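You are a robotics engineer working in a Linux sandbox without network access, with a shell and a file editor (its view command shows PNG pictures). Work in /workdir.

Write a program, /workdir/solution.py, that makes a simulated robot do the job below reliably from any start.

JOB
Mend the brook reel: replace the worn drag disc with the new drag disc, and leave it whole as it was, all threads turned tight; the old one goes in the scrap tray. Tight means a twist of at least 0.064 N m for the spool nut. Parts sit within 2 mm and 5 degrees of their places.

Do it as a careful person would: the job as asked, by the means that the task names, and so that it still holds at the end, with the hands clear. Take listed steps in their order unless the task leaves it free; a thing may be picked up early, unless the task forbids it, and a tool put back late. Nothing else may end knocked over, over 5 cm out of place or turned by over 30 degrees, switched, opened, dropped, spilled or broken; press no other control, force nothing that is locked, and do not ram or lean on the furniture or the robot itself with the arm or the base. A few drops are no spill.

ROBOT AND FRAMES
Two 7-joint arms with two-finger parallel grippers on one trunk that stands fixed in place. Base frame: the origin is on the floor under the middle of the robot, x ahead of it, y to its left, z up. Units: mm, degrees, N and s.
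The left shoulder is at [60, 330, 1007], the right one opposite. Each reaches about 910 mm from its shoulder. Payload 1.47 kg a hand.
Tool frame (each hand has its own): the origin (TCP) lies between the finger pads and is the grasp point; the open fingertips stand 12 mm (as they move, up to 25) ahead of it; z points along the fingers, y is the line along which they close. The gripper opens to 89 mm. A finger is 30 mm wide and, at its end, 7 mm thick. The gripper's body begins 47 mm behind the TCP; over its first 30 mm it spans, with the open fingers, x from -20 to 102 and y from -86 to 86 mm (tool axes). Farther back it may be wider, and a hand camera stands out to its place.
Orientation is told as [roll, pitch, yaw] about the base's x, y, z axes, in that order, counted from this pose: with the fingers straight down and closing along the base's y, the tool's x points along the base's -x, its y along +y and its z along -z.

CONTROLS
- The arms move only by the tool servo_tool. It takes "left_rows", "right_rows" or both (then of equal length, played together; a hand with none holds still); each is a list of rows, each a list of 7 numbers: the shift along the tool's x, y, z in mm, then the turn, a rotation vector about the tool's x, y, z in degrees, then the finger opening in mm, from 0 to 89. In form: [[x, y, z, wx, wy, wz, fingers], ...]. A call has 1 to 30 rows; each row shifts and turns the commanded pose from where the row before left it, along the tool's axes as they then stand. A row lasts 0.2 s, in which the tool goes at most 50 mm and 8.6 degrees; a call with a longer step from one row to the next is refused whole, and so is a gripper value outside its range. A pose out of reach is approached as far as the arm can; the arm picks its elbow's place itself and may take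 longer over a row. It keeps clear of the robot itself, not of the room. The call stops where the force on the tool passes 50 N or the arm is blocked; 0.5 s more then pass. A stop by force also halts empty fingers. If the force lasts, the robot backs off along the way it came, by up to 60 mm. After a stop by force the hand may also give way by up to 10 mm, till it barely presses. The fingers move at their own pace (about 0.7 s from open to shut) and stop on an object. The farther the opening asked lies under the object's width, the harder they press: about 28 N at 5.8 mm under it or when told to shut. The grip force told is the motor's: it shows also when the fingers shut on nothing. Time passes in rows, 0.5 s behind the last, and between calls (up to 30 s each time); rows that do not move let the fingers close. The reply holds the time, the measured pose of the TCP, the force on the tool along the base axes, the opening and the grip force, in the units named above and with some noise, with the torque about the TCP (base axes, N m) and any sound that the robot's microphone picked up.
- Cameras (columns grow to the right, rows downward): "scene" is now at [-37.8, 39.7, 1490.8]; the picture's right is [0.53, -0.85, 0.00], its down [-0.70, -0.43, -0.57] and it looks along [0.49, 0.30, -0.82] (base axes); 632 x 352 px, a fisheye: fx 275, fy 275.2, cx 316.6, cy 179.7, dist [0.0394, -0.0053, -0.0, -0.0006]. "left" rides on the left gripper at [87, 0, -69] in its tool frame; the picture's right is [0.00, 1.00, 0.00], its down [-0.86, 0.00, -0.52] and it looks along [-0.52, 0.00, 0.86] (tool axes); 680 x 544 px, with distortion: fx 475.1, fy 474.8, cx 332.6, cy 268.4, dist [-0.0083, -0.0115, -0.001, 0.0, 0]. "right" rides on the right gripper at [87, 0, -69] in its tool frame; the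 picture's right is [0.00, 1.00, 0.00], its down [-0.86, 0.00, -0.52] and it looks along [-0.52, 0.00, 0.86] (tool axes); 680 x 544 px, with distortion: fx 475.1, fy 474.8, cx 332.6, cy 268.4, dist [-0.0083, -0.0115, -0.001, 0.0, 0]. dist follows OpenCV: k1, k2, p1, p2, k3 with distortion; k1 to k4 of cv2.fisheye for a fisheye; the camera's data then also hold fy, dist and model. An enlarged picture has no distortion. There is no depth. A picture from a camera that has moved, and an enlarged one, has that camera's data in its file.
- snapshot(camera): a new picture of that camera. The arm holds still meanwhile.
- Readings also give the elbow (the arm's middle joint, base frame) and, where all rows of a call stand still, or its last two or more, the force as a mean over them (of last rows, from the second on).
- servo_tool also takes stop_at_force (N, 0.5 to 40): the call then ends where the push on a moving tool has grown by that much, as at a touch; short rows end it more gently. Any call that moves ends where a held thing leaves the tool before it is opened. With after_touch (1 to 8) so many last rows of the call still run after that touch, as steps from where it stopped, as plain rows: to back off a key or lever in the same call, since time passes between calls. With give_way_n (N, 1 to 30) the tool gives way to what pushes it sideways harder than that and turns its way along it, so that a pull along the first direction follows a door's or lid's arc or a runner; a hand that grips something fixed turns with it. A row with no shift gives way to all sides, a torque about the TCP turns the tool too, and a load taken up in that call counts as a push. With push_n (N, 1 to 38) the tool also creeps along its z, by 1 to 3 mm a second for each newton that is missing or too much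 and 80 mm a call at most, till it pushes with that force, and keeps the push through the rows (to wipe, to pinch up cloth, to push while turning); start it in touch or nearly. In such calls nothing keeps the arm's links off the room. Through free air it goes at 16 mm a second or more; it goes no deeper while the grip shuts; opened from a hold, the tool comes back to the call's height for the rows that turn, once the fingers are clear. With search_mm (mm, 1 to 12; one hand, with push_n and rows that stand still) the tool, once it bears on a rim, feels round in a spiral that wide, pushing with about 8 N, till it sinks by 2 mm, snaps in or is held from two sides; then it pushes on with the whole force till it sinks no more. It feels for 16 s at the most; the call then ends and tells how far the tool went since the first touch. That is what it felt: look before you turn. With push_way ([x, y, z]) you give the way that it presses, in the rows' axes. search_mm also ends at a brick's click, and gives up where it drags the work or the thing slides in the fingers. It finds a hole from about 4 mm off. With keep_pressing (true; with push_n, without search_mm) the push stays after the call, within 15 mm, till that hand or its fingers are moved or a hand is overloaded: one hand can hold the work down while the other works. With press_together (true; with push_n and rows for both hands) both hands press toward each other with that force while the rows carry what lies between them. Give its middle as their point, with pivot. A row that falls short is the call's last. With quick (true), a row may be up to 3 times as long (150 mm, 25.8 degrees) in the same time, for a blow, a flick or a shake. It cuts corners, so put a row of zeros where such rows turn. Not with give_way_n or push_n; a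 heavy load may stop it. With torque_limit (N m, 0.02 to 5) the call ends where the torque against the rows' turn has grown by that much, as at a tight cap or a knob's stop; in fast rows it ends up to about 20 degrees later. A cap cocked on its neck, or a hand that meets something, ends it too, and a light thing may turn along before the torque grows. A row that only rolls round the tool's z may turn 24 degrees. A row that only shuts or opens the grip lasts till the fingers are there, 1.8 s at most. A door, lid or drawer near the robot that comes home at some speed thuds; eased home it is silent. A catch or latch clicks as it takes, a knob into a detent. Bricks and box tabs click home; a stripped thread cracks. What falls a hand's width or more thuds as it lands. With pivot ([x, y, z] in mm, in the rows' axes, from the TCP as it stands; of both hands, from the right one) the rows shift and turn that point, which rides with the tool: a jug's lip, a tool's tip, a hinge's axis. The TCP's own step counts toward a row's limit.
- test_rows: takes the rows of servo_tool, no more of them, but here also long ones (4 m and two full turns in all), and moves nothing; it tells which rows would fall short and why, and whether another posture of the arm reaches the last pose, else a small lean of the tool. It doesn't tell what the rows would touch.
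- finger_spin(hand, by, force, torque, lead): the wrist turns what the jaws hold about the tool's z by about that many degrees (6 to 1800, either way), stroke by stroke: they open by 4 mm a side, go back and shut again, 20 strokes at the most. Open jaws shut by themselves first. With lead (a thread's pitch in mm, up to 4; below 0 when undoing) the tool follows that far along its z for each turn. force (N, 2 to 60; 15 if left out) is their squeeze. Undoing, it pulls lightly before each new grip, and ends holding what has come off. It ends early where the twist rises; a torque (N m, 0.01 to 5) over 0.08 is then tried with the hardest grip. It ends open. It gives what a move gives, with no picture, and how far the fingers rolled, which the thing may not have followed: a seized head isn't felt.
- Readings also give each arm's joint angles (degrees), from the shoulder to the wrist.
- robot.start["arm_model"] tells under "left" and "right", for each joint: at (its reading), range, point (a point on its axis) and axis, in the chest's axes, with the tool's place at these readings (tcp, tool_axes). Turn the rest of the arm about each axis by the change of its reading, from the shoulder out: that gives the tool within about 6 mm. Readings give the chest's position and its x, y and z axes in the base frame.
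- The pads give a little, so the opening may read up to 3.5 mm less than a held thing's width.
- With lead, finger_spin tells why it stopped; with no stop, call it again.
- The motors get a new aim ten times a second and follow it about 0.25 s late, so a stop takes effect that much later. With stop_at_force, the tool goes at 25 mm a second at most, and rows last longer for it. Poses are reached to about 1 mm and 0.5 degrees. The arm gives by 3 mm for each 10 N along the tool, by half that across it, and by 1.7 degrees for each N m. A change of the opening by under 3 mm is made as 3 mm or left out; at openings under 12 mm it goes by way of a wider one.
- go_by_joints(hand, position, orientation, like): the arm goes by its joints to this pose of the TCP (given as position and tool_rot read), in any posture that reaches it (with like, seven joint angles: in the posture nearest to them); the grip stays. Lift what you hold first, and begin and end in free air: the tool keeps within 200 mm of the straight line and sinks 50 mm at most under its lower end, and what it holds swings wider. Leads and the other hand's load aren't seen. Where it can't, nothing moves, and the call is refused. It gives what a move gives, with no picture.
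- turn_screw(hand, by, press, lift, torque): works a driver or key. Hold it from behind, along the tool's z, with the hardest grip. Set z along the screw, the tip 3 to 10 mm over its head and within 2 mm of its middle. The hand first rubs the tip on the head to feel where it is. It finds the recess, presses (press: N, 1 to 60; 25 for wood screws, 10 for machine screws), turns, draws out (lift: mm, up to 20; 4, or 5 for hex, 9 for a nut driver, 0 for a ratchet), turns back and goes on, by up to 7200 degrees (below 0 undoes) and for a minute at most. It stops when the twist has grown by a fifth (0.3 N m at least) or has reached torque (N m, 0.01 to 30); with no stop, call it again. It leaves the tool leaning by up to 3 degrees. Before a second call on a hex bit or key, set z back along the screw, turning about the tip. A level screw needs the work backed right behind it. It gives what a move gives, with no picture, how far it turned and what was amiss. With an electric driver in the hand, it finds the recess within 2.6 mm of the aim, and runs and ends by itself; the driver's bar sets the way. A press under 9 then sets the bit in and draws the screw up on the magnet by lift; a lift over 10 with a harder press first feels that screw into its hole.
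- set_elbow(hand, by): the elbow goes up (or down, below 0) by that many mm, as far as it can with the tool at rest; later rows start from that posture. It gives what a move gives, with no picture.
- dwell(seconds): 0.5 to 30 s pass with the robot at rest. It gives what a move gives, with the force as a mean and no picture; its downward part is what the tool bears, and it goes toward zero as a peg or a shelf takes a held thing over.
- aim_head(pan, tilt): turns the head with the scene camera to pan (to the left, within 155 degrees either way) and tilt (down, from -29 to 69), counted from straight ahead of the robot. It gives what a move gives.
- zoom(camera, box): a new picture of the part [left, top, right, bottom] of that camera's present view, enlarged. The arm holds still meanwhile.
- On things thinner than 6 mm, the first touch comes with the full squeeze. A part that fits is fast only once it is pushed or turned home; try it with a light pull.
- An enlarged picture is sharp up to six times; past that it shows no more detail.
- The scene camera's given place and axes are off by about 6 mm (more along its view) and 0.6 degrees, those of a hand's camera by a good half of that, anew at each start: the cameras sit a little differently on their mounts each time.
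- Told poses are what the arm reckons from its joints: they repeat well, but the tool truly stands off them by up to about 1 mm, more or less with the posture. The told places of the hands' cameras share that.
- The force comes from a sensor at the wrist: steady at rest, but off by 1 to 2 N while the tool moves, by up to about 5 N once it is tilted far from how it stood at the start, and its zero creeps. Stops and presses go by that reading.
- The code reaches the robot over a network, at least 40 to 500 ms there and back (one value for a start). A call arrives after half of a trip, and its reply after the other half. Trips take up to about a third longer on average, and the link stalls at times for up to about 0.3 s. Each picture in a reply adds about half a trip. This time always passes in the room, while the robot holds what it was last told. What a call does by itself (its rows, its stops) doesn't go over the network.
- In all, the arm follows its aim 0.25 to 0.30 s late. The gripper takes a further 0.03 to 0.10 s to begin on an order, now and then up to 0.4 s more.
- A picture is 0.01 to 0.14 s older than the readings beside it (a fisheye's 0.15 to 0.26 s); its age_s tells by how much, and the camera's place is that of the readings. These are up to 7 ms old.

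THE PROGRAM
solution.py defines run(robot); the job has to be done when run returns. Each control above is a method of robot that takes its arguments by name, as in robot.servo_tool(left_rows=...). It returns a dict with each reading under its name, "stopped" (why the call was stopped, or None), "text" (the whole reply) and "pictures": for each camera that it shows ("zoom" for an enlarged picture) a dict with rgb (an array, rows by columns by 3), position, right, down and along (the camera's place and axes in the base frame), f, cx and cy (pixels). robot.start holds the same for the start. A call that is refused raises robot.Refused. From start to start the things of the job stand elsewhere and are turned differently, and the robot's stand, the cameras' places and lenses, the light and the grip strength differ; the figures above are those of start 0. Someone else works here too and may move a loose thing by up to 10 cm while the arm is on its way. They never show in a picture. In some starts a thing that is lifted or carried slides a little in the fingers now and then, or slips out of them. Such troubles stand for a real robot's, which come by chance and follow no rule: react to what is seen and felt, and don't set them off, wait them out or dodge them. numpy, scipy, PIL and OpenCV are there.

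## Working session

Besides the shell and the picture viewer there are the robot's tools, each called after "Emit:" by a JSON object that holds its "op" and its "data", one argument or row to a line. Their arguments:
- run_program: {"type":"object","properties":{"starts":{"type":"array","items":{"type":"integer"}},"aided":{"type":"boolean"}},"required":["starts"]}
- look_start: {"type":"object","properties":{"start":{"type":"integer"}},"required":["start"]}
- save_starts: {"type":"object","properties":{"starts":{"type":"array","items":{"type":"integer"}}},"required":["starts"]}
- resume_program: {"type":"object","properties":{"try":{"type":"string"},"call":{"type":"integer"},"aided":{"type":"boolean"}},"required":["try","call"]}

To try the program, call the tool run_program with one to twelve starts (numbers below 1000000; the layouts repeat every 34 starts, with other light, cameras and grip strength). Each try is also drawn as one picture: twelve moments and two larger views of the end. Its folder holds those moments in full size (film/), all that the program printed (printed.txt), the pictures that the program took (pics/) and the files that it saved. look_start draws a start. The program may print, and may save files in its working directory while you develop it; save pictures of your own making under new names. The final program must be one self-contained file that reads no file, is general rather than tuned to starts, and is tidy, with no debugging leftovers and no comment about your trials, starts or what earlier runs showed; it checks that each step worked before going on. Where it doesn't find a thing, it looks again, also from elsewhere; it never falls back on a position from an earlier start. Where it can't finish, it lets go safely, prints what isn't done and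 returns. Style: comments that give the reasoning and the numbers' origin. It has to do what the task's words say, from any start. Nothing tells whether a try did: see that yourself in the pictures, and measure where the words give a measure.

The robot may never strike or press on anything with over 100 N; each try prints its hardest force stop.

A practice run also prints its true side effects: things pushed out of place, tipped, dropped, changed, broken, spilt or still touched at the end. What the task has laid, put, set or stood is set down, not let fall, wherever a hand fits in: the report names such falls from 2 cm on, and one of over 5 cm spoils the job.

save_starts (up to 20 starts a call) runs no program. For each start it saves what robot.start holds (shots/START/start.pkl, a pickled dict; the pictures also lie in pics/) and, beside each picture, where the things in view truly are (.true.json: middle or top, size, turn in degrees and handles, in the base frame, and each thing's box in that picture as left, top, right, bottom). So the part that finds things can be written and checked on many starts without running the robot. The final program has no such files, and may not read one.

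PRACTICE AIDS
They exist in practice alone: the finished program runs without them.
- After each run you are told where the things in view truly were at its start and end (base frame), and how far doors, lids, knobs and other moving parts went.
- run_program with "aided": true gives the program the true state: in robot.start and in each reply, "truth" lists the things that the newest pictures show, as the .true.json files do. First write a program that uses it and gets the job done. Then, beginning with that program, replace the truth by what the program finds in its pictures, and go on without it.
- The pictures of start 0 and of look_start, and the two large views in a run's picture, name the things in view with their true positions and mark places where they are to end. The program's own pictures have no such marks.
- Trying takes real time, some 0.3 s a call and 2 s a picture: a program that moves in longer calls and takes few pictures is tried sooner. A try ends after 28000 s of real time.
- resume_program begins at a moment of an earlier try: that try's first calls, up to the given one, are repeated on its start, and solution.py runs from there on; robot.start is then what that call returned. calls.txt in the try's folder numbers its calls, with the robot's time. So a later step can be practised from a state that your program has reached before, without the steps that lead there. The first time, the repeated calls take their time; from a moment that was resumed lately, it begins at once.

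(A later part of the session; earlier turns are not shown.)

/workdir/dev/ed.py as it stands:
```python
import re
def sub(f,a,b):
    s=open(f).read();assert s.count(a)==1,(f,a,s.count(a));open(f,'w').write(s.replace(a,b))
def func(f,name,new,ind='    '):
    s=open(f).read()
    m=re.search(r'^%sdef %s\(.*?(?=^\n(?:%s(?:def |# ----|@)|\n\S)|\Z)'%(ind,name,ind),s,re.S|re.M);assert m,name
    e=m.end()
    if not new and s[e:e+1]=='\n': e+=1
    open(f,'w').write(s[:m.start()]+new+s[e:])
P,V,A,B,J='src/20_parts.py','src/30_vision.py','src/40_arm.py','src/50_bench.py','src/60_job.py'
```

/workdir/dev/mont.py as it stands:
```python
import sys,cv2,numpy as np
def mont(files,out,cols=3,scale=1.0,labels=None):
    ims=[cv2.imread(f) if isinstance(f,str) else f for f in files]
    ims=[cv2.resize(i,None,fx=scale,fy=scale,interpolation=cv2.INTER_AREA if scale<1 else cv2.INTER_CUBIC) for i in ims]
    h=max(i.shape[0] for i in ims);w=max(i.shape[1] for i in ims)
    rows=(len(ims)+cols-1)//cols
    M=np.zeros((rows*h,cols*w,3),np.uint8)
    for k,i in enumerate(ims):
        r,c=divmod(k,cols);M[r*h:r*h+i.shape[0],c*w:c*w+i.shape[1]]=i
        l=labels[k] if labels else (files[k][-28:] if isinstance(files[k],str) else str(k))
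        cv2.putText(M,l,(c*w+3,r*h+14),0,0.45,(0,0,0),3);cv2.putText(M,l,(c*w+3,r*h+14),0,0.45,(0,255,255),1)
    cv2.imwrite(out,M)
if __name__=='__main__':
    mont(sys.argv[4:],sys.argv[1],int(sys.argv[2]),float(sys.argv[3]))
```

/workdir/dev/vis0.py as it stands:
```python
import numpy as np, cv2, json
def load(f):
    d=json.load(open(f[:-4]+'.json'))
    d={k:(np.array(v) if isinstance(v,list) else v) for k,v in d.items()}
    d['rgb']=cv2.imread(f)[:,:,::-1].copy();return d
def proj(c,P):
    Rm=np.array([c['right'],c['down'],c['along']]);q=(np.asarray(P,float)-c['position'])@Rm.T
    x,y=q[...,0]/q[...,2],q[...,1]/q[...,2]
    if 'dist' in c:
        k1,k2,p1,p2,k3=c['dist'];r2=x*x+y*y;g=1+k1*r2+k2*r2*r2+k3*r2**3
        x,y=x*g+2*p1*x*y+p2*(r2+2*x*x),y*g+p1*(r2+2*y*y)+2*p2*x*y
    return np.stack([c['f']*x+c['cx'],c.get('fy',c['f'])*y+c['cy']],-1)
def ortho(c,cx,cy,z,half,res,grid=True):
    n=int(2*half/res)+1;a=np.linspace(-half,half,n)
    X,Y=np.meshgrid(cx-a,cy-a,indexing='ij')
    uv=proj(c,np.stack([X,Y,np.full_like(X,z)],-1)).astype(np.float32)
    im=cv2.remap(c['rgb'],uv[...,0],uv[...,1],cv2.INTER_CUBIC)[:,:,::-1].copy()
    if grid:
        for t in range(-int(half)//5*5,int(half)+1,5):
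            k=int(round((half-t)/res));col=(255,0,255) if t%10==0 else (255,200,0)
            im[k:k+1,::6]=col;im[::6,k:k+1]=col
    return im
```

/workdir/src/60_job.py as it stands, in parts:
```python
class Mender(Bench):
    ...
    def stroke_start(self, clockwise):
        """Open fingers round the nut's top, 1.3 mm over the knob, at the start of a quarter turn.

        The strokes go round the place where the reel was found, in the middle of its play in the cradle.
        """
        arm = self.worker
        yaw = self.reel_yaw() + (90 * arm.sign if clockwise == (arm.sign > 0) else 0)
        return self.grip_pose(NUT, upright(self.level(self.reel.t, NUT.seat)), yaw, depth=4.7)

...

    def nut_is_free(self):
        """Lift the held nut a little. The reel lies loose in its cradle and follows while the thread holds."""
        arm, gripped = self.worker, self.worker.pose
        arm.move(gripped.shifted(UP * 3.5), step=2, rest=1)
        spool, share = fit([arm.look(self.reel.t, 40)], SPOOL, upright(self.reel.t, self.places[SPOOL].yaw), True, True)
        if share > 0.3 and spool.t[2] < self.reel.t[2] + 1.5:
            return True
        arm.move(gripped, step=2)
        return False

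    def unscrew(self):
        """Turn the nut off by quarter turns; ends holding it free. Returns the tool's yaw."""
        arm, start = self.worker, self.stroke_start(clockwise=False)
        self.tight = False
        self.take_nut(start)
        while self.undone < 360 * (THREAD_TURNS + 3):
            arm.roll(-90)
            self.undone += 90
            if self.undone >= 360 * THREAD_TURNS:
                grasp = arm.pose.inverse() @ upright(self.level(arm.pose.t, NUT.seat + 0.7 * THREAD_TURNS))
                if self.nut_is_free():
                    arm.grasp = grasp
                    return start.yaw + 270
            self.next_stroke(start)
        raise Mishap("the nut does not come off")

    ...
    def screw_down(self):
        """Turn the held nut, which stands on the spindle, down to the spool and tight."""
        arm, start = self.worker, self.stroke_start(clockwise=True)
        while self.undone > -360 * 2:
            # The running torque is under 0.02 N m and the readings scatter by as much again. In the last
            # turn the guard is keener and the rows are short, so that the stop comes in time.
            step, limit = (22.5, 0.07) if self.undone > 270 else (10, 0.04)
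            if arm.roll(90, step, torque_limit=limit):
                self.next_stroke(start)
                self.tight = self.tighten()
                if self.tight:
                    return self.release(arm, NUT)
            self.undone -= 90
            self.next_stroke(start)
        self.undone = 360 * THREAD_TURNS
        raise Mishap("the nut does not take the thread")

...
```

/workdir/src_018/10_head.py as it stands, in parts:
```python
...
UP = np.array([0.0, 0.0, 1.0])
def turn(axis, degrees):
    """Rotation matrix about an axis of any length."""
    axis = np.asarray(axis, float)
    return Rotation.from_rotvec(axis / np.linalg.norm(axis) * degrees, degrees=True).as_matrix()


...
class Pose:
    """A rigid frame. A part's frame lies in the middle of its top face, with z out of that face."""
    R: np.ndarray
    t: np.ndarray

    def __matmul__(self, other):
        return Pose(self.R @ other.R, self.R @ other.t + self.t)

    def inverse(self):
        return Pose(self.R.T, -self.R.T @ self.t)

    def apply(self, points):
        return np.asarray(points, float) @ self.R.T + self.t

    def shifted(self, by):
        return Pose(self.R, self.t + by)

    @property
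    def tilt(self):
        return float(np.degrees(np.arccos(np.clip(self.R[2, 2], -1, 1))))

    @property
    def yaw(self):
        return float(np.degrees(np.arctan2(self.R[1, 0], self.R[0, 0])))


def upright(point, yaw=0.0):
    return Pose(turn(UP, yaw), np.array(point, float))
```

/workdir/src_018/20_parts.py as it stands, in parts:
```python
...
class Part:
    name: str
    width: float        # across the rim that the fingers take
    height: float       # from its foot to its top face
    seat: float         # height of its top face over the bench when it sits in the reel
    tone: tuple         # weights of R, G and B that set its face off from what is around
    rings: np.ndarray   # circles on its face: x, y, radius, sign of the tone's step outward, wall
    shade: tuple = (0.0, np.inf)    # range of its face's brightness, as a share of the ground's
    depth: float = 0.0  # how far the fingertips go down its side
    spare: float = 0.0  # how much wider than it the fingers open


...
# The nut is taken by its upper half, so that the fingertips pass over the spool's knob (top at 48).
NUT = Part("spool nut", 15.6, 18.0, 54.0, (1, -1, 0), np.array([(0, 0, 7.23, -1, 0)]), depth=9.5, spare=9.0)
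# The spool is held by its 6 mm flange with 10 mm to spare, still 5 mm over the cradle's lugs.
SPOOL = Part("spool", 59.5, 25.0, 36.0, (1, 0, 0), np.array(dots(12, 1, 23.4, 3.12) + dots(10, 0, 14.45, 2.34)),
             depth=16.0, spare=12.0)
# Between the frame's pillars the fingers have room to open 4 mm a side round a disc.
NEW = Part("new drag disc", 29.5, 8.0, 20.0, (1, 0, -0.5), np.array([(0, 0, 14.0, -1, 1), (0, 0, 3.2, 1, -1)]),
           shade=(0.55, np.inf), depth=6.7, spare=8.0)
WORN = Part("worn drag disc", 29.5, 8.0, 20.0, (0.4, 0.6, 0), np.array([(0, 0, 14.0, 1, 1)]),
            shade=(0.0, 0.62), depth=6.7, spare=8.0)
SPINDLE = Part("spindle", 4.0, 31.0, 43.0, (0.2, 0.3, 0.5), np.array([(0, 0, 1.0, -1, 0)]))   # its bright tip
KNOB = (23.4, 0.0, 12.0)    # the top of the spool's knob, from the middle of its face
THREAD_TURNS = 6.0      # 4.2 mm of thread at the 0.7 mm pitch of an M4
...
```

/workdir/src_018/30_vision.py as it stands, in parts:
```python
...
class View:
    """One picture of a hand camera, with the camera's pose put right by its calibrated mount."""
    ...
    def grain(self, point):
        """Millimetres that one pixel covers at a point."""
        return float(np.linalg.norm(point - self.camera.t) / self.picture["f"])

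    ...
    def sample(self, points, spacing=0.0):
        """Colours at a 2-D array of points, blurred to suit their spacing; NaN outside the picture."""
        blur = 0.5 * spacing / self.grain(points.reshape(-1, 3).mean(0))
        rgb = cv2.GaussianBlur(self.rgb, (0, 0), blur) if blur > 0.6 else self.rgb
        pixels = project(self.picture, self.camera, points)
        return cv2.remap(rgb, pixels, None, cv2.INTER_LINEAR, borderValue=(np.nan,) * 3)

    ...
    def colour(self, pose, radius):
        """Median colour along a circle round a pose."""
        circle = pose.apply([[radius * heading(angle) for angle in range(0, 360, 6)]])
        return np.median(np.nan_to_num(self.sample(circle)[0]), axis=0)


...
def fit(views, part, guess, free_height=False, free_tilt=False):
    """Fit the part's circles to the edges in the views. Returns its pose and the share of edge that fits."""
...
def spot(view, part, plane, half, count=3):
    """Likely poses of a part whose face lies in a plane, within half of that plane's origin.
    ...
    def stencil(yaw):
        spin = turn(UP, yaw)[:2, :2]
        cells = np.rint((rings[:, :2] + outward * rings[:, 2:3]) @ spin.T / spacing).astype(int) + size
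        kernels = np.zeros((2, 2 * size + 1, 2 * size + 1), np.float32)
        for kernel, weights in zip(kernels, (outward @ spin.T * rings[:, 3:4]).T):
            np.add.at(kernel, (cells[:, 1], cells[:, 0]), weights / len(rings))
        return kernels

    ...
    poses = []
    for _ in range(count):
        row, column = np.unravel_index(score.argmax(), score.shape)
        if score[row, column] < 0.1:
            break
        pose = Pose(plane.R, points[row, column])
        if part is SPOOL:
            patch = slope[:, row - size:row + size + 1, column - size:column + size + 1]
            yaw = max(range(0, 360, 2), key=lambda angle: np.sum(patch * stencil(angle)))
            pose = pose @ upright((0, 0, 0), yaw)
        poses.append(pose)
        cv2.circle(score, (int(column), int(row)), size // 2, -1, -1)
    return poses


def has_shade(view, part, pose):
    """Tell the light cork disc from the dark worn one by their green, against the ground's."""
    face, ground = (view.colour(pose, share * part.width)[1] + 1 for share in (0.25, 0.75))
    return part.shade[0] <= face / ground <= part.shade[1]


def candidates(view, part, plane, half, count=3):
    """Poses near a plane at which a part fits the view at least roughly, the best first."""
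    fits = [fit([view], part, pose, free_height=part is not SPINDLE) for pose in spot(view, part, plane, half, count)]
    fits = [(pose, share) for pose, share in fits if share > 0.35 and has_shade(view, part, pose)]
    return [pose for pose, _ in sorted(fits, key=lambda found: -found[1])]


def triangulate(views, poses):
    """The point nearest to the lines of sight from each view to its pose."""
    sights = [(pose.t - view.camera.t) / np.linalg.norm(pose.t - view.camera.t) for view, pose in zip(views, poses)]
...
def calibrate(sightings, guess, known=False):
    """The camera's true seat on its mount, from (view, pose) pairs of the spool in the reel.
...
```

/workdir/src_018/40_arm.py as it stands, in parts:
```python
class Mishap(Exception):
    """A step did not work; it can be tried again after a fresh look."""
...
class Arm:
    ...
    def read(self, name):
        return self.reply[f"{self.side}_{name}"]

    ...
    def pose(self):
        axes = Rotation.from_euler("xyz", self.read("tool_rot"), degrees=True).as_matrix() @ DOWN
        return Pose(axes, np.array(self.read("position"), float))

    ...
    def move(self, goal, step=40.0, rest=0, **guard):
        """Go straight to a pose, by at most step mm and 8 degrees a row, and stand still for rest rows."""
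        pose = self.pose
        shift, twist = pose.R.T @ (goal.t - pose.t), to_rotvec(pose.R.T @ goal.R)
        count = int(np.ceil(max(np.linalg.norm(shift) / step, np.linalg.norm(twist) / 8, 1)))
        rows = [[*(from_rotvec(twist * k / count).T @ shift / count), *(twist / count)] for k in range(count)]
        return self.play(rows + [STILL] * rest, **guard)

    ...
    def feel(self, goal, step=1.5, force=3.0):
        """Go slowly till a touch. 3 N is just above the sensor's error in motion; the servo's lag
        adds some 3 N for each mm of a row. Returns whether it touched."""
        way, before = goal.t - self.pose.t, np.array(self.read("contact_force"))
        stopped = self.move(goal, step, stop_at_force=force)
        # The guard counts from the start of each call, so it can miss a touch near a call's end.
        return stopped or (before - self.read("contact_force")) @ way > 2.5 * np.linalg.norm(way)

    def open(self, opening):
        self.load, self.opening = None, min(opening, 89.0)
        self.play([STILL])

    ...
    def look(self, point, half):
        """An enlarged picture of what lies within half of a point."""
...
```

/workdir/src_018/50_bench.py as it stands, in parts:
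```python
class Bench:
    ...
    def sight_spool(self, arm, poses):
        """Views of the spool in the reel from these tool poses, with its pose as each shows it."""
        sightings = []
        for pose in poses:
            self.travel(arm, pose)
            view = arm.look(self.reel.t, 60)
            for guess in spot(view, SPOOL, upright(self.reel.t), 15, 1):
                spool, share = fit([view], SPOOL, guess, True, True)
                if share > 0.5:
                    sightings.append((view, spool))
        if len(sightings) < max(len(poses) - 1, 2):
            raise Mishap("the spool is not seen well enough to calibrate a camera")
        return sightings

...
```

View /workdir/dev/o.png

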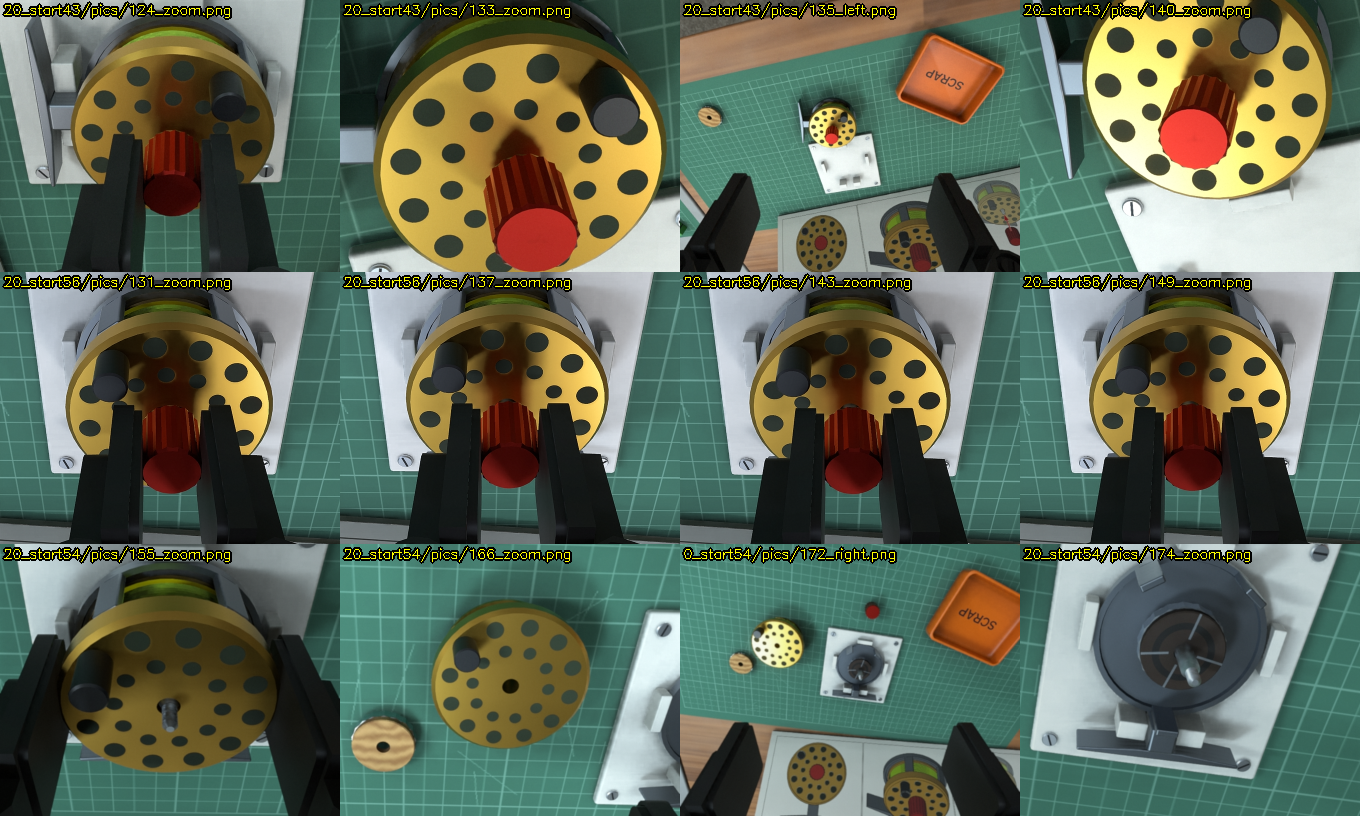

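```bash
cd /workdir && cat >> dev/V.py <<'E'
def runpics(run):
    return {int(os.path.basename(f)[:3]):f for f in sorted(glob.glob(f'/workdir/runs/{run}/pics/*.png')) if not os.path.basename(f).startswith('000')}
def remount(run,y):
    fs=runpics(run);z=[k for k in fs if 'zoom' in fs[k] and k<34][-6:];S=[]
    for k in z:
        v=View(load(fs[k]),I)
        for g in spot(v,SPOOL,upright((710,y,766)),15,1):
            p,s=fit([v],SPOOL,g,True,True)
            if s>0.5:S.append((v,p))
    return calibrate(S,upright((710,y,766),S[0][1].yaw))
E
cat > dev/t30.py <<'E'
from V import *
for run,y,ks in(('020_start43',45,[124]),('020_start56',-55,[131,137,143])):
    m,reel,e=remount(run,y);fs=runpics(run);print(run,reel.t,reel.yaw,e)
    for k in ks:
        v=View(load(fs[k]),m);p,s=fit([v],SPOOL,reel,True,True);print(k,p.t,p.yaw,p.tilt,s)
        for dz in(0,3):
            for g in spot(v,SPOOL,reel.shifted(UP*dz),5,1):
                p,s=fit([v],SPOOL,g,True,True);print('   ',dz,p.t,round(p.yaw,1),round(p.tilt,1),round(s,2))
run='020_start54';m,reel,e=remount(run,-55);fs=runpics(run)
for k in(174,):
    v=View(load(fs[k]),m)
    for g in spot(v,WORN,upright((710,-55,750)),20):
        p,s=fit([v],WORN,g,True);print(g.t,p.t,s,v.colour(p,7.4),v.colour(p,22.1))
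E
cd dev && python3 t30.py; grep -n "free" -A7 ../runs/018_start0/log.txt | head -40 | cut -c1-200
```

```text
020_start43 [711.35  44.77 766.  ] 49.81540236673652 24.26632618845629
124 [711.59  45.55 767.12] 52.574303476273144 0.11172440508874511 0.5555555555555556
    0 [711.59  45.55 767.12] 52.6 0.1 0.56
    3 [711.59  45.55 767.12] 52.6 0.1 0.56
020_start56 [710.42 -55.06 766.  ] 50.133152225124135 24.27154587867588
131 [702.94 -55.16 776.07] 47.98194101338848 8.877588025820726 0.13690476190476192
    0 [710.69 -55.39 770.19] 40.9 0.2 0.51
    3 [710.69 -55.39 770.19] 40.9 0.2 0.51
137 [706.99 -54.97 770.38] 46.024045477594306 7.058878926206009 0.2619047619047619
    0 [710.71 -55.76 766.  ] 41.8 0.3 0.56
    3 [710.71 -55.76 766.  ] 41.8 0.3 0.56
143 [704.36 -54.38 774.22] 46.715678843715295 8.204670547055551 0.1984126984126984
    0 [711.9  -55.12 766.07] 41.1 0.3 0.56
    3 [711.9  -55.12 766.07] 41.1 0.3 0.55
[710.35 -41.75 750.  ] [713.8  -39.5  743.53] 0.23076923076923078 [52.4  61.17 67.24] [75.52 88.35 94.59]
[713.05 -55.85 750.  ] [710.92 -57.48 754.26] 0.8656716417910447 [49.72 48.69 46.6 ] [56.75 66.41 73.41]
[717.55 -72.05 750.  ] [723.81 -68.78 736.8 ] 0.3283582089552239 [70.16 83.48 93.48] [75.39 88.71 99.76]
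123:> free_place nut [710.6 -55.9 784.1] right right
124-    #51 servo t68.6 r n5 [ 88.9 -52.7 -71.3  -0.2   0.    0.2] [615.7, -96.4, 940.8] [0.4, -0.1, 9.1] F[0.3, 0.2, 0.4] T0.0 w88.8/0.0 J7 -169 
125-    #52 snapshot real 111
126:< free_place  = [634.3 -56.9 730.1]
127-> pick right nut P(710.6 -55.9 784.1 y0.0 t0.0)
128-> unscrew 
129-> take_nut P(710.1 -56.1 804.7 y90.0 t180.0)
130-> reach_round right nut P(710.1 -56.1 804.7 y90.0 t180.0)
131-    #53 servo t72.1 r n14 [-45.5  77.6 120.9   0.4  -0.3  99.1] [709.3, -56.5, 819.2] [0.2, -0.3, -90.2] F[0.1, 0.0, -0.2] T-0.01 w24.7/0.1 J7 -74 
132-    #54 servo t73.9 r n6 [ 0.4  0.7 14.5  0.2  0.3 -0.2] [710.2, -55.7, 805.2] [-0.1, 0.1, -90.1] F[-0.2, -0.1, 0.1] T0.0 w24.7/0.0 J7 -74 
133-    #55 servo t75.1 r n2 [0. 0. 0. 0. 0. 0.] [710.2, -55.8, 805.3] [-0.2, 0.1, -90.1] F[0.0, 0.1, 0.2] T0.0 w15.6/25.4 J7 -74 
--
225:> nut_is_free 
226-    #103 servo t174.9 r n3 [ 0.   0.  -3.5  0.   0.   0. ] [709.7, -56.3, 807.7] [0.1, 0.1, -0.1] F[-0.1, 0.1, -0.1] T0.01 w15.6/25.4 J7 -161 
227-      TRUE spool nut 710 -56 783 -88 0
228-    #104 zoom real 314
229-< fit spool P(710.1 -56.1 766.1 y-130.2 t0.0) True True = [P(709.7 -56.6 766.4 y-128.6 t0.3) 0.56]
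230:< nut_is_free  = True
231-< unscrew  = 359.97
232-< pick  = [359.97 0.00]
233-> put_down right [634.3 -56.9 730.1] A
234-> carry right [634.3 -56.9 748.1] A
235-    #105 servo t175.8 r n1 [ 0.   0.  -8.6  0.   0.   0. ] [709.0, -56.6, 816.2] [0.0, 0.1, -0.1] F[0.0, 0.0, -0.4] T0.01 w15.6/25.4 J7 -161 
236-      TRUE spool nut 709 -56 791 -88 0
237-    #106 servo t177.7 r n3 [ 74.4   4.6  -0.    0.   -0.1 -11.5] [635.7, -57.3, 816.3] [0.0, 0.2, 11.4] F[0.0, 0.2, -0.1] T0.01 w15.6/26.3 J7 -170 
--
287:> free_place spool [709.7 -56.7 766.1] right right
288-    #120 servo t196.2 r n5 [ 88.8 -52.7 -90.    0.    0.    0.1] [615.3, -96.5, 940.4] [0.0, -0.1, 8.9] F[-0.2, 0.4, 0.3] T0.01 w88.8/0.1 J7 -169 
289-    #121 snapshot real 353
290:< free_place  = [ 732.5 -159.2  730.1]
291-> pick right spool P(709.7 -56.7 766.1 y-128.6 t0.0)
292-> grip_yaw right spool P(709.7 -56.7 766.1 y-128.6 t0.0)
293-< grip_yaw  = -0.03
294-> reach_round right spool P(709.7 -56.7 771.4 y180.0 t180.0)
295-    #122 servo t197.8 r n4 [-97.5  30.4 121.4   0.    0.1   8.9] [709.8, -57.1, 818.3] [0.0, 0.2, 0.0] F[-0.1, 0.2, -0.7] T0.0 w71.5/0.2 J7 -160 
296-    #123 servo t199.0 r n2 [ 0.   0.4 24.9 -0.  -0.2  0. ] [709.7, -56.7, 793.8] [0.0, 0.1, 0.1] F[-0.2, 0.0, 0.0] T0.0 w71.5/0.0 J7 -160 
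297-    #124 servo t201.3 r n9 [ 0.  -0.  22.4 -0.  -0.1  0.1] [709.5, -56.7, 771.3] [0.0, 0.1, 0.1] F[-0.3, 0.3, 0.2] T0.02 w71.5/0.1 J7 -160 
--
368:> free_place worn [710.3 -57.  750.1] right left
369-    #146 go_by t229.1 l  [460.6, 330.6, 997.8] [0.2, -0.2, 25.2] F[0.1, -0.2, 0.4] T-0.03 w88.8/0.0 J7 -148 
```

```bash
cd /workdir && cat > dev/t31.py <<'E'
from V import *
for d in sorted(glob.glob('/workdir/runs/020_start*')):
    run=os.path.basename(d);fs=runpics(run);z=[k for k in fs if 'zoom' in fs[k] and k<34];o=[]
    y={35:45,43:45,45:-55,47:95,49:-55,50:45,51:-55,52:145,53:45,54:-55,56:-55,57:45}[int(run[9:])]
    for k in z:
        v=View(load(fs[k]),I)
        for g in spot(v,SPOOL,upright((710,y,766)),15,1):
            p,s=fit([v],SPOOL,g,True,True);o.append('%d:%.0f/%.0f/%.2f'%(k,p.yaw,p.t[2],s))
    print(run[9:],*o)
E
cd dev && python3 t31.py
```

```text
35 7:-130/763/0.86 9:-130/763/0.89 12:-130/763/0.85 14:-130/763/0.86 16:-130/763/0.90 19:-130/763/0.89 21:-130/763/0.89 23:-130/763/0.85
43 9:-130/759/0.87 11:-130/759/0.88 13:50/759/0.80 16:50/759/0.81 18:-130/759/0.90 20:50/759/0.83 23:-130/759/0.89 25:-130/759/0.85
45 9:-130/763/0.89 11:-130/763/0.87 13:-130/763/0.85 15:-130/763/0.87 18:-130/763/0.91 20:-130/763/0.88 23:-130/763/0.90 25:-130/763/0.88
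47 7:-130/763/0.89 9:-130/763/0.90 12:-130/763/0.84 14:-130/763/0.87 16:-130/763/0.89 19:-130/763/0.88 21:-130/763/0.90 23:-130/763/0.86
49 7:-130/766/0.89 9:-130/766/0.88 12:-130/766/0.84 14:-130/766/0.86 16:-130/766/0.91 19:-130/766/0.89 21:-130/766/0.91 23:-130/766/0.88
50 7:-130/766/0.86 9:-130/766/0.89 12:-130/766/0.85 14:-130/766/0.86 16:-130/766/0.90 19:-130/766/0.89 21:-130/766/0.89 23:-130/767/0.85
51 7:-130/769/0.89 9:-130/769/0.88 12:-130/769/0.84 14:-130/769/0.86 17:-130/769/0.90 19:-130/769/0.89 22:-130/769/0.91 24:-130/769/0.88
52 9:-130/765/0.90 11:-130/765/0.91 13:-130/765/0.84 16:-130/765/0.86 18:-130/765/0.89 20:-130/765/0.88 23:-130/765/0.90 25:-130/764/0.86
53 9:-130/768/0.87 11:-130/769/0.89 13:-130/768/0.85 16:-130/769/0.85 18:-130/769/0.89 20:-130/769/0.89 23:-130/769/0.89 25:-130/768/0.86
54 9:-130/768/0.88 11:-130/768/0.87 13:-130/767/0.84 15:-130/767/0.86 18:-130/768/0.91 20:-130/768/0.87 22:-130/768/0.90 25:-130/769/0.84
56 9:50/759/0.84 11:50/759/0.83 13:50/759/0.79 16:50/759/0.82 18:-130/759/0.91 21:50/759/0.84 23:-130/759/0.90 26:-130/759/0.87
57 7:-130/767/0.86 9:-130/767/0.89 12:-130/767/0.86 14:-130/767/0.85 17:-130/767/0.89 19:-130/767/0.88 22:-130/768/0.89 24:-130/767/0.85
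```

```bash
cd /workdir && sed -i 's/p,s=fit(\[v\],SPOOL,g,True,True)\n            if s>0.5:S/XX/; s/            p,s=fit(\[v\],SPOOL,g,True,True)$/            p,s=fit([v],SPOOL,upright(g.t,-130),True,True)/' dev/V.py && cd dev && python3 t30.py; cd ..; sed -n 96,108p runs/020_start43/calls.txt | cut -c1-300; for s in 0 2 3 4 5 6 7 8 10 12 14 21; do grep -A4 "> nut_is_free" runs/018_start$s/log.txt | grep -E "servo|fit" | sed -E 's/.*\] (\[[^]]*\]) \[[^]]*\] (F[^]]*\]).*/\1 \2/; s/< fit spool.*= //' | tr '\n' ' '; echo; done
```

```text
020_start43 [711.31  45.01 766.  ] -130.25925442708686 0.07035248639010572
124 [711.44  45.37 767.36] -127.45024217138271 0.3520524498069894 0.5555555555555556
    0 [711.45  45.37 767.36] 52.6 0.4 0.56
    3 [711.45  45.37 767.36] 52.6 0.4 0.56
020_start56 [710.03 -55.05 766.  ] -129.43281113409017 0.057893731592619346
131 [703.14 -55.44 774.86] -130.88572048705473 6.82441681667303 0.13095238095238096
    0 [710.36 -55.39 769.86] 41.3 0.1 0.51
    3 [710.37 -55.39 769.86] 41.3 0.1 0.51
137 [706.99 -55.06 769.81] -133.9550889285561 6.1679094271231865 0.25595238095238093
    0 [710.4  -55.78 765.67] 42.1 0.2 0.56
    3 [710.4  -55.78 765.67] 42.1 0.2 0.56
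143 [703.43 -54.3  774.7 ] -133.3133134186564 9.280572085811476 0.20833333333333334
    0 [711.59 -55.13 765.75] 41.4 0.2 0.56
    3 [711.59 -55.13 765.75] 41.4 0.2 0.56
[710.35 -41.75 750.  ] [713.83 -39.47 743.48] 0.2153846153846154 [52.36 61.18 67.22] [75.68 88.51 94.59]
[713.05 -55.85 750.  ] [710.92 -57.48 754.26] 0.8656716417910447 [49.72 48.69 46.6 ] [56.75 66.41 73.41]
[717.55 -72.05 750.  ] [723.8  -68.78 736.8 ] 0.3283582089552239 [70.16 83.48 93.48] [75.39 88.71 99.76]
96 161.2 s servo_tool
97 164.1 s servo_tool
98 165.4 s servo_tool
99 166.6 s servo_tool
100 166.7 s zoom
101 167.5 s servo_tool
102 170.9 s servo_tool
103 172.7 s servo_tool
104 173.8 s servo_tool
105 174.8 s servo_tool
106 175.8 s servo_tool
107 176.9 s servo_tool
108 176.9 s zoom
[709.7, -56.3, 807.7] F[-0.1, 0.1, -0.1] [P(709.7 -56.6 766.4 y-128.6 t0.3) 0.56] 
[710.3, 45.8, 807.0] F[-0.2, 0.0, -1.3] [P(710.0 45.4 769.0 y-129.2 t0.6) 0.55] [709.9, 44.5, 808.1] F[0.0, 0.0, -0.2] 
[710.2, -55.3, 806.9] F[-0.1, 0.0, -1.4] [P(710.6 -55.8 768.9 y-128.1 t0.5) 0.46] [710.5, -55.1, 808.4] F[0.0, 0.3, -0.3] 
[710.3, 95.1, 807.2] F[0.0, 0.0, -1.5] [P(710.7 94.9 769.1 y-125.8 t0.4) 0.52] [710.0, 95.1, 806.8] F[-0.2, 0.2, -0.2] [P(710.0 94.7 765.8 y-125.1 t0.1) 0.56] 
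[710.4, 44.8, 807.8] F[-0.2, 1.0, -0.8] [P(711.2 44.3 768.2 y-125.5 t0.4) 0.55] [709.9, 45.1, 808.2] F[0.2, -0.1, 0.5] [P(710.5 45.2 765.3 y-126.9 t0.1) 0.58] 
[710.3, 95.3, 807.9] F[0.2, 0.2, -0.9] [710.9, 95.0, 809.5] F[0.1, 0.0, 0.5] [P(711.2 95.2 766.8 y-125.7 t0.4) 0.57] 
[709.2, -54.1, 806.7] F[-0.2, 0.0, -1.0] [709.8, -54.0, 808.5] F[0.7, 0.3, 0.1] [P(709.4 -54.1 766.4 y-131.1 t0.2) 0.56] 
[710.1, -54.7, 807.6] F[0.2, 0.2, -1.8] [710.5, -55.5, 808.4] F[0.4, -0.1, -0.8] [P(710.7 -54.3 766.7 y-129.5 t0.3) 0.56] 
[709.3, 44.7, 807.0] F[0.3, 0.3, -2.0] [P(708.7 44.7 769.0 y-131.5 t0.4) 0.53] [709.5, 45.1, 808.5] F[0.4, 0.3, -0.9] [P(709.1 44.8 766.5 y-131.3 t0.3) 0.58] 
[710.2, 94.0, 807.3] F[-0.6, 0.1, -1.4] [709.9, 93.7, 808.4] F[-0.4, -0.3, -0.3] [P(709.5 93.3 766.1 y-128.7 t0.1) 0.56] 
[709.8, 95.4, 807.8] F[0.2, -0.6, -1.3] [P(709.5 95.3 769.1 y-126.9 t0.4) 0.53] [710.1, 95.5, 808.8] F[0.2, -0.5, -0.5] [P(709.3 95.1 766.6 y-126.7 t0.3) 0.58] 
[710.7, -56.7, 807.0] F[-0.1, -0.2, -1.1] [P(711.5 -56.8 768.6 y-128.5 t0.3) 0.49] [710.4, -56.4, 809.5] F[0.0, -0.2, -0.1] [P(711.4 -57.1 766.4 y-128.7 t0.1) 0.58] 
```

```bash
cd /workdir && cat > dev/t32.py <<'E'
from V import *
from multiprocessing import Pool
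def job(d):
    run=os.path.basename(d);fs=runpics(run);out=[]
    for k,f in fs.items():
        if 'zoom' not in f or k<40: continue
        v=View(load(f),I);c=v.camera;best=None
        for z in(738,750):
            mid=c.t+c.R[:,2]*(z-c.t[2])/c.R[2,2]
            if not 33<v.grain(mid)*272<42: continue
            for part in(NEW,WORN):
                for g in spot(v,part,upright(mid),14,1):
                    p,s=fit([v],part,g,True)
                    if s>0.7 and(best is None or s>best[0]):best=(s,part.name[0],p)
        if best:
            p=best[2];out.append((run,k,best[1],best[0],p.t,v.colour(p,9),v.colour(p,22),np.percentile(v.rgb[::4,::4].reshape(-1,3),(50,95),axis=0)))
    return out
R=sum(Pool(8).map(job,sorted(glob.glob('/workdir/runs/018_*')+glob.glob('/workdir/runs/020_*'))),[])
pickle.dump(R,open('disccol.pkl','wb'));print(len(R))
E
cd dev && time python3 t32.py && python3 - <<'E'
import pickle,numpy as np,cv2
R=pickle.load(open('/workdir/dev/disccol.pkl','rb'))
im=np.full((600,1200,3),255,np.uint8)
for r in R:
    f,g=r[5],r[6];col=(0,0,255) if r[2]=='n' else (255,0,0)
    cv2.circle(im,(int(f[0]/f[2]*200),600-int(f[0]*2.3)),3,col,-1)
    cv2.circle(im,(600+int(f[0]/f[2]*200),600-int(f[1]/g[1]*230)),3,col,-1)
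for x in(1,1.5,2):
    for o in(0,600):cv2.line(im,(o+int(x*200),0),(o+int(x*200),600),(0,0,0))
for y in(50,100,150):cv2.line(im,(0,600-int(y*2.3)),(1200,600-int(y*2.3)),(0,0,0))
cv2.imwrite('/workdir/dev/o.png',im)
E
```

```text
0
real	0m27.957s
user	0m53.270s
sys	0m0.887s
```

View /workdir/dev/o.png

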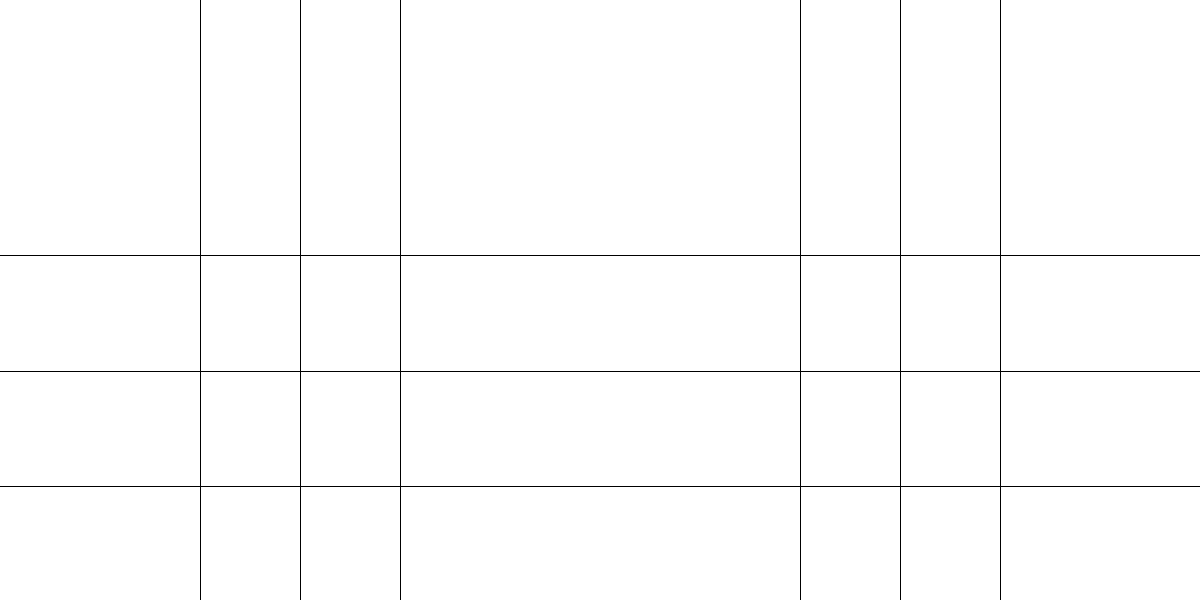

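```bash
cd /workdir/dev && python3 - <<'E'
from V import *
v=View(load(runpics('020_start54')[174]),I);c=v.camera;mid=c.t+c.R[:,2]*(750-c.t[2])/c.R[2,2]
print(v.rgb.shape,v.grain(mid),mid,v.picture['cx'],v.picture['cy'],v.picture['f'])
E
```

```text
(545, 680, 3) 0.18093738517778576 [746.11 -86.06 750.  ] 98.9 368.2 1283.7
```

```bash
cd /workdir/dev && cat >> V.py <<'E'
def midpoint(v,z):
    c=v.camera;p=v.picture;d=c.R@np.array([(340-p['cx'])/p['f'],(272-p['cy'])/p['f'],1]);return c.t+d*(z-c.t[2])/d[2]
E
sed -i 's/mid=c.t+c.R\[:,2\]\*(z-c.t\[2\])\/c.R\[2,2\]/mid=midpoint(v,z)/; s/if not 33<v.grain(mid)\*272<42/if not 30<v.grain(mid)*272<52/' t32.py && time python3 t32.py && python3 - <<'E'
import pickle,numpy as np,cv2
R=pickle.load(open('/workdir/dev/disccol.pkl','rb'))
im=np.full((500,1200,3),255,np.uint8)
for r in R:
    f,g=r[5],r[6];col=(0,0,255) if r[2]=='n' else (255,0,0)
    cv2.circle(im,(int(f[0]/f[2]*200),500-int(f[0]*2)),3,col,-1)
    cv2.circle(im,(600+int(f[0]/f[2]*200),500-int(f[1]/g[1]*200)),3,col,-1)
for x in(1,1.5,2):
    for o in(0,600):cv2.line(im,(o+int(x*200),0),(o+int(x*200),600),(0,0,0))
for y in(50,100,150):cv2.line(im,(0,500-int(y*2)),(1200,500-int(y*2)),(0,0,0))
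cv2.imwrite('/workdir/dev/o.png',im)
E
```

```text
274
real	0m35.364s
user	1m8.074s
sys	0m0.745s
```

View /workdir/dev/o.png

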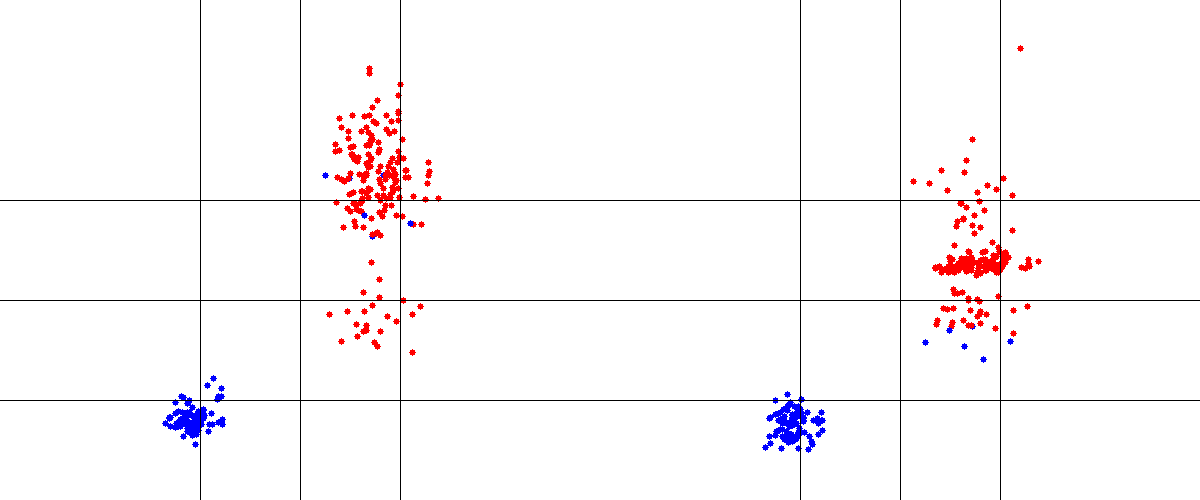

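```bash
cd /workdir && python3 - <<'E'
exec(open('dev/ed.py').read())
sub(P,'''    shade: tuple = (0.0, np.inf)    # range of its face's brightness, as a share of the ground's
''','''    warmth: tuple       # range of its face's red over its blue, with room for the cameras' colour casts
''')
sub(P,'np.array([(0, 0, 7.23, -1, 0)]), depth=9.5, spare=9.0)','np.array([(0, 0, 7.23, -1, 0)]), (2.0, np.inf),\n           depth=9.5, spare=9.0)')
sub(P,'             depth=16.0, spare=12.0)','             (1.35, np.inf), depth=16.0, spare=12.0)')
sub(P,'shade=(0.55, np.inf), depth','(1.35, 2.8), depth')
sub(P,'shade=(0.0, 0.62), depth','(0.6, 1.35), depth')
sub(P,'np.array([(0, 0, 1.0, -1, 0)]))   # its bright tip','np.array([(0, 0, 1.0, -1, 0)]), (0, 2))   # its bright tip')
func(V,'has_shade','''def shows_face(view, part, pose):
    """Whether the colour is right: that tells cork from the worn lining and from a disc's steel back."""
    red, _, blue = view.colour(pose, 0.32 * part.width) + 1
    if part is NUT and view.colour(pose, 1.0)[0] < 0.6 * red:
        return False        # its underside has a dark hole
    return part.warmth[0] <= red / blue <= part.warmth[1]


def knob_gap(view, pose):
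    """How much gold shows where the spool's knob should stand. The dots alone repeat after half a turn."""
    rgb = view.sample(pose.apply([[(*KNOB[:2], height) for height in range(4, 12)]]))
    return np.nan_to_num(rgb[..., 0] - rgb[..., 2]).max()
''',ind='')
func(V,'candidates','''def candidates(view, part, plane, half, count=3):
    """Poses near a plane at which a part fits the view at least roughly, the best first."""
    fits = [fit([view], part, pose, free_height=True) for pose in spot(view, part, plane, half, count)]
    poses = [pose for pose, share in sorted(fits, key=lambda found: -found[1])
             if share > 0.35 and shows_face(view, part, pose)]
    if part is SPOOL:
        return [min(pose, pose @ upright((0, 0, 0), 180), key=lambda way: knob_gap(view, way)) for pose in poses]
    return poses
''',ind='')
sub(B,'spool, share = fit([view], SPOOL, guess, True, True)','spool, share = fit([view], SPOOL, upright(guess.t, self.reel.yaw), True, True)')
func(J,'nut_is_free','''    def nut_is_free(self):
        """Lift the held nut by 6 mm. While the thread holds, the reel follows, still between its cradle's lugs."""
        arm, gripped = self.worker, self.worker.pose
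        arm.move(gripped.shifted(UP * 6), step=2, rest=1)
        seen = candidates(arm.look(self.reel.t, 40), SPOOL, upright(self.reel.t + UP * 2), 5, 1)
        if seen and seen[0].t[2] - self.reel.t[2] < 0.3 * (arm.pose.t[2] - gripped.t[2]):
            return True
        arm.feel(gripped, step=2)
        return False
''')
sub(J,'''            if self.undone >= 360 * THREAD_TURNS:
''','''            if self.undone >= 360 * (THREAD_TURNS + 0.5):       # half a turn to spare
''')
sub(J,'''        raise Mishap("the nut does not come off")''','''        self.undone = 360 * THREAD_TURNS
        raise Mishap("the nut does not come off")''')
sub(J,'1.3 mm over the knob','1.7 mm over the knob')
sub(J,'yaw, depth=4.7)','yaw, depth=4.3)')
E
cat > dev/t33.py <<'E'
from V import *
from multiprocessing import Pool
def job(d):
    run=os.path.basename(d);fs=runpics(run);o=[];n=[]
    for k,f in fs.items():
        if 'zoom' not in f: continue
        v=View(load(f),I)
        for z in(766,755):
            mid=midpoint(v,z);g=v.grain(mid)*272
            if 36<g<75 and z==766 or 45<g<65:
                c=candidates(v,SPOOL,upright(mid),15,1)
                if c:
                    p=c[0];o.append('%.0f(%.0f)'%(p.yaw,knob_gap(v,p@upright((0,0,0),180))-knob_gap(v,p)));break
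        for z in(784,748):
            mid=midpoint(v,z)
            if 22<v.grain(mid)*272<42:
                for g in spot(v,NUT,upright(mid),12,1):
                    p,s=fit([v],NUT,g,True)
                    if s>0.7:c=v.colour(p,5);n.append((c[0]/(c[2]+1),v.colour(p,1)[0]/c[0]))
    return run[4:]+' '+' '.join(o)+'  nut %s'%np.min(n,0)
print('\n'.join(Pool(8).map(job,sorted(glob.glob('/workdir/runs/020_*')))))
E
cd dev; python3 t33.py
```

```text
start35 -130(127) -130(111) -130(101) -130(101) -130(128) -130(37) -130(138) -130(107) -130(40) -130(129) -128(2) -127(3) -127(141) -127(115) -135(144) -135(114) -135(146) -135(120) -128(131) -128(106)  nut [1.8  0.08]
start43 -130(122) -130(129) -130(100) -130(106) -130(136) -130(45) -130(132) -130(114) -130(47) -130(135) -127(2) 131(127) 131(37)  nut [1.88 0.08]
start45 -130(35) -130(124) -130(160) -130(151) -130(160) -130(141) -130(126) -130(92) -130(122) -130(106) 49(0) 49(1) -131(38) -131(121) -130(115) -130(124) -130(124) -130(110) -129(40) -129(117)  nut [1.9  0.08]
start47 -130(161) -130(139) -130(112) -130(114) -130(138) -130(38) -130(130) -130(115) -130(26) -130(149) -127(1) 54(0) -126(159) -126(127) -124(60) -124(137) -124(62) -124(127) -129(165) -129(134)  nut [1.83 0.1 ]
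start49 -130(61) -130(118) -130(145) -130(151) -130(151) -130(121) -130(121) -130(78) -130(89) -130(95) -129(0) -129(58) -129(122) -122(92) -122(112) -122(99) -122(112) -128(57) -128(126)  nut [1.79 0.1 ]
start50 -130(146) -130(118) -130(105) -130(118) -130(130) -130(49) -130(161) -130(123) -130(34) -130(163) -126(1) -126(152) -126(118) -128(82) -128(126) -128(55) -128(129) -129(142) -129(108)  nut [1.93 0.11]
start51 -130(86) -130(98) -130(127) -130(130) -130(150) -130(77) -130(77) -130(79) -130(95) -130(90) 52(2) 50(0) -130(67) -130(99) -130(75) -122(90) -122(94) -123(89) -123(105) -128(63) -128(99)  nut [0.92 0.14]
start52 -130(124) -130(97) -130(118) -130(125) -130(132) -130(15) -130(155) -130(139) -130(34) 52(0) -128(118) -128(101) -121(34) -121(136) -121(33) -121(134) -129(123) -128(105)  nut [1.86 0.11]
start53 -130(137) -130(111) -130(102) -130(103) -130(143) -130(20) -130(157) -130(148) -130(30) -130(104) 53(1) -127(151) -127(128) -127(86) -136(132) -136(136) -136(130) -136(131) -129(144) -129(117)  nut [1.62 0.05]
start54 -130(57) -130(80) -130(64) -130(67) -130(79) -130(107) -130(51) -130(15) -130(101) -130(99) 50(2) -130(62) -130(82) -129(44) -130(77) -130(98)  nut [1.72 0.14]
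start56 -130(42) -130(117) -130(140) -130(145) -130(159) -130(104) -130(94) -130(64) -130(98) -130(102) -139(2) -138(0) -169(26) -170(22) -139(1) -139(1) -139(2)  nut [1.76 0.1 ]
start57 -130(154) -130(122) -130(117) -130(125) -130(169) -130(26) -130(151) -130(146) -130(125) -127(5) -128(2) -128(146) -128(129) -130(45) -130(130) -130(43) -130(134) -128(158) -128(121)  nut [1.66 0.08]
```

```bash
cd /workdir && python3 - <<'E'
exec(open('dev/ed.py').read())
sub(V,'''            yaw = max(range(0, 360, 2), key=lambda angle: np.sum(patch * stencil(angle)))
            pose = pose @ upright((0, 0, 0), yaw)
''','''            pose = pose.spun(max(range(0, 180, 2), key=lambda angle: np.sum(patch * stencil(angle))))
''')
func(V,'knob_gap','''def fit_spool(view, guess):
    """Fit the spool and settle its turn: the outer dots repeat every 30 degrees, and all dots every 180."""
    def gold_at_knob(pose):
        rgb = view.sample(pose.apply([[(*KNOB[:2], height) for height in range(4, 12)]]))
        return np.nan_to_num(rgb[..., 0] - rgb[..., 2]).max()

    guess = fit([view], SPOOL, guess, free_height=True)[0]
    pose, share = max((fit([view], SPOOL, guess.spun(yaw), free_height=True) for yaw in range(0, 180, 30)),
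                      key=lambda found: found[1])
    return min(pose, pose.spun(180), key=gold_at_knob), share
''',ind='')
func(V,'candidates','''def candidates(view, part, plane, half, count=3):
    """Poses near a plane at which a part fits the view at least roughly, the best first."""
    fits = [fit_spool(view, pose) if part is SPOOL else fit([view], part, pose, free_height=True)
            for pose in spot(view, part, plane, half, count)]
    return [pose for pose, share in sorted(fits, key=lambda found: -found[1])
            if share > 0.35 and shows_face(view, part, pose)]
''',ind='')
sub('src/10_head.py','''    @property
    def tilt(self):''','''    def spun(self, degrees):
        return Pose(self.R @ turn(UP, degrees), self.t)

    @property
    def tilt(self):''')
sub('dev/t33.py',"o.append('%.0f(%.0f)'%(p.yaw,knob_gap(v,p@upright((0,0,0),180))-knob_gap(v,p)))","o.append('%.0f'%p.yaw)")
sub('dev/t33.py',"if s>0.7:c","if s>0.7 and abs(p.t[2]-z)<12:c")
E
cd dev; time python3 t33.py
```

```text
start35 -130 -130 -130 -130 -130 -130 -130 -130 -130 -130 -128 -127 -127 -127 -135 -135 -135 -135 -128 -128  nut [4.31 0.98]
start43 -130 -130 -130 -130 -130 -130 -130 -130 -130 -130 -127 131 131  nut [4.2  0.98]
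start45 -130 -130 -130 -130 -130 -130 -130 -130 -130 -130 49 49 -131 -131 -130 -130 -130 -130 -129 -129  nut [5.13 0.98]
start47 -130 -130 -130 -130 -130 -130 -130 -130 -130 -130 -127 54 -126 -126 -124 -124 -124 -124 -129 -129  nut [4.42 0.98]
start49 -130 -130 -130 -130 -130 -130 -130 -130 -130 -130 -128 -129 -129 -129 -122 -122 -122 -122 -128 -128  nut [4.79 0.98]
start50 -130 -130 -130 -130 -130 -130 -130 -130 -130 -130 -126 -126 -126 -128 -128 -128 -128 -129 -129  nut [4.68 0.98]
start51 -130 -130 -130 -130 -130 -130 -130 -130 -130 -130 52 50 -130 -130 -130 -122 -122 -123 -123 -128 -128  nut [4.82 0.99]
start52 -130 -130 -130 -130 -130 -130 -130 -130 -130 52 -128 -128 -121 -121 -121 -121 -129 -128  nut [5.27 0.98]
start53 -130 -130 -130 -130 -130 -130 -130 -130 -130 -130 53 -127 -127 -127 -136 -136 -136 -136 -129 -129  nut [3.5  0.99]
start54 -130 -130 -130 -130 -130 -130 -130 -130 -130 -130 -130 50 -130 -130 -129 -130 -130  nut [4.34 0.99]
start56 -130 -130 -130 -130 -130 -130 -130 -130 -130 -130 -139 -138 -139 41 -139 -140 -139 -139 -139 -139 -139 -139 -139  nut [4.43 0.99]
start57 -130 -130 -130 -130 -130 -130 -130 -130 -130 -127 -128 -128 -128 -130 -130 -130 -130 -129 -128  nut [3.62 0.98]
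real	0m45.429s
user	1m28.047s
sys	0m1.742s
```

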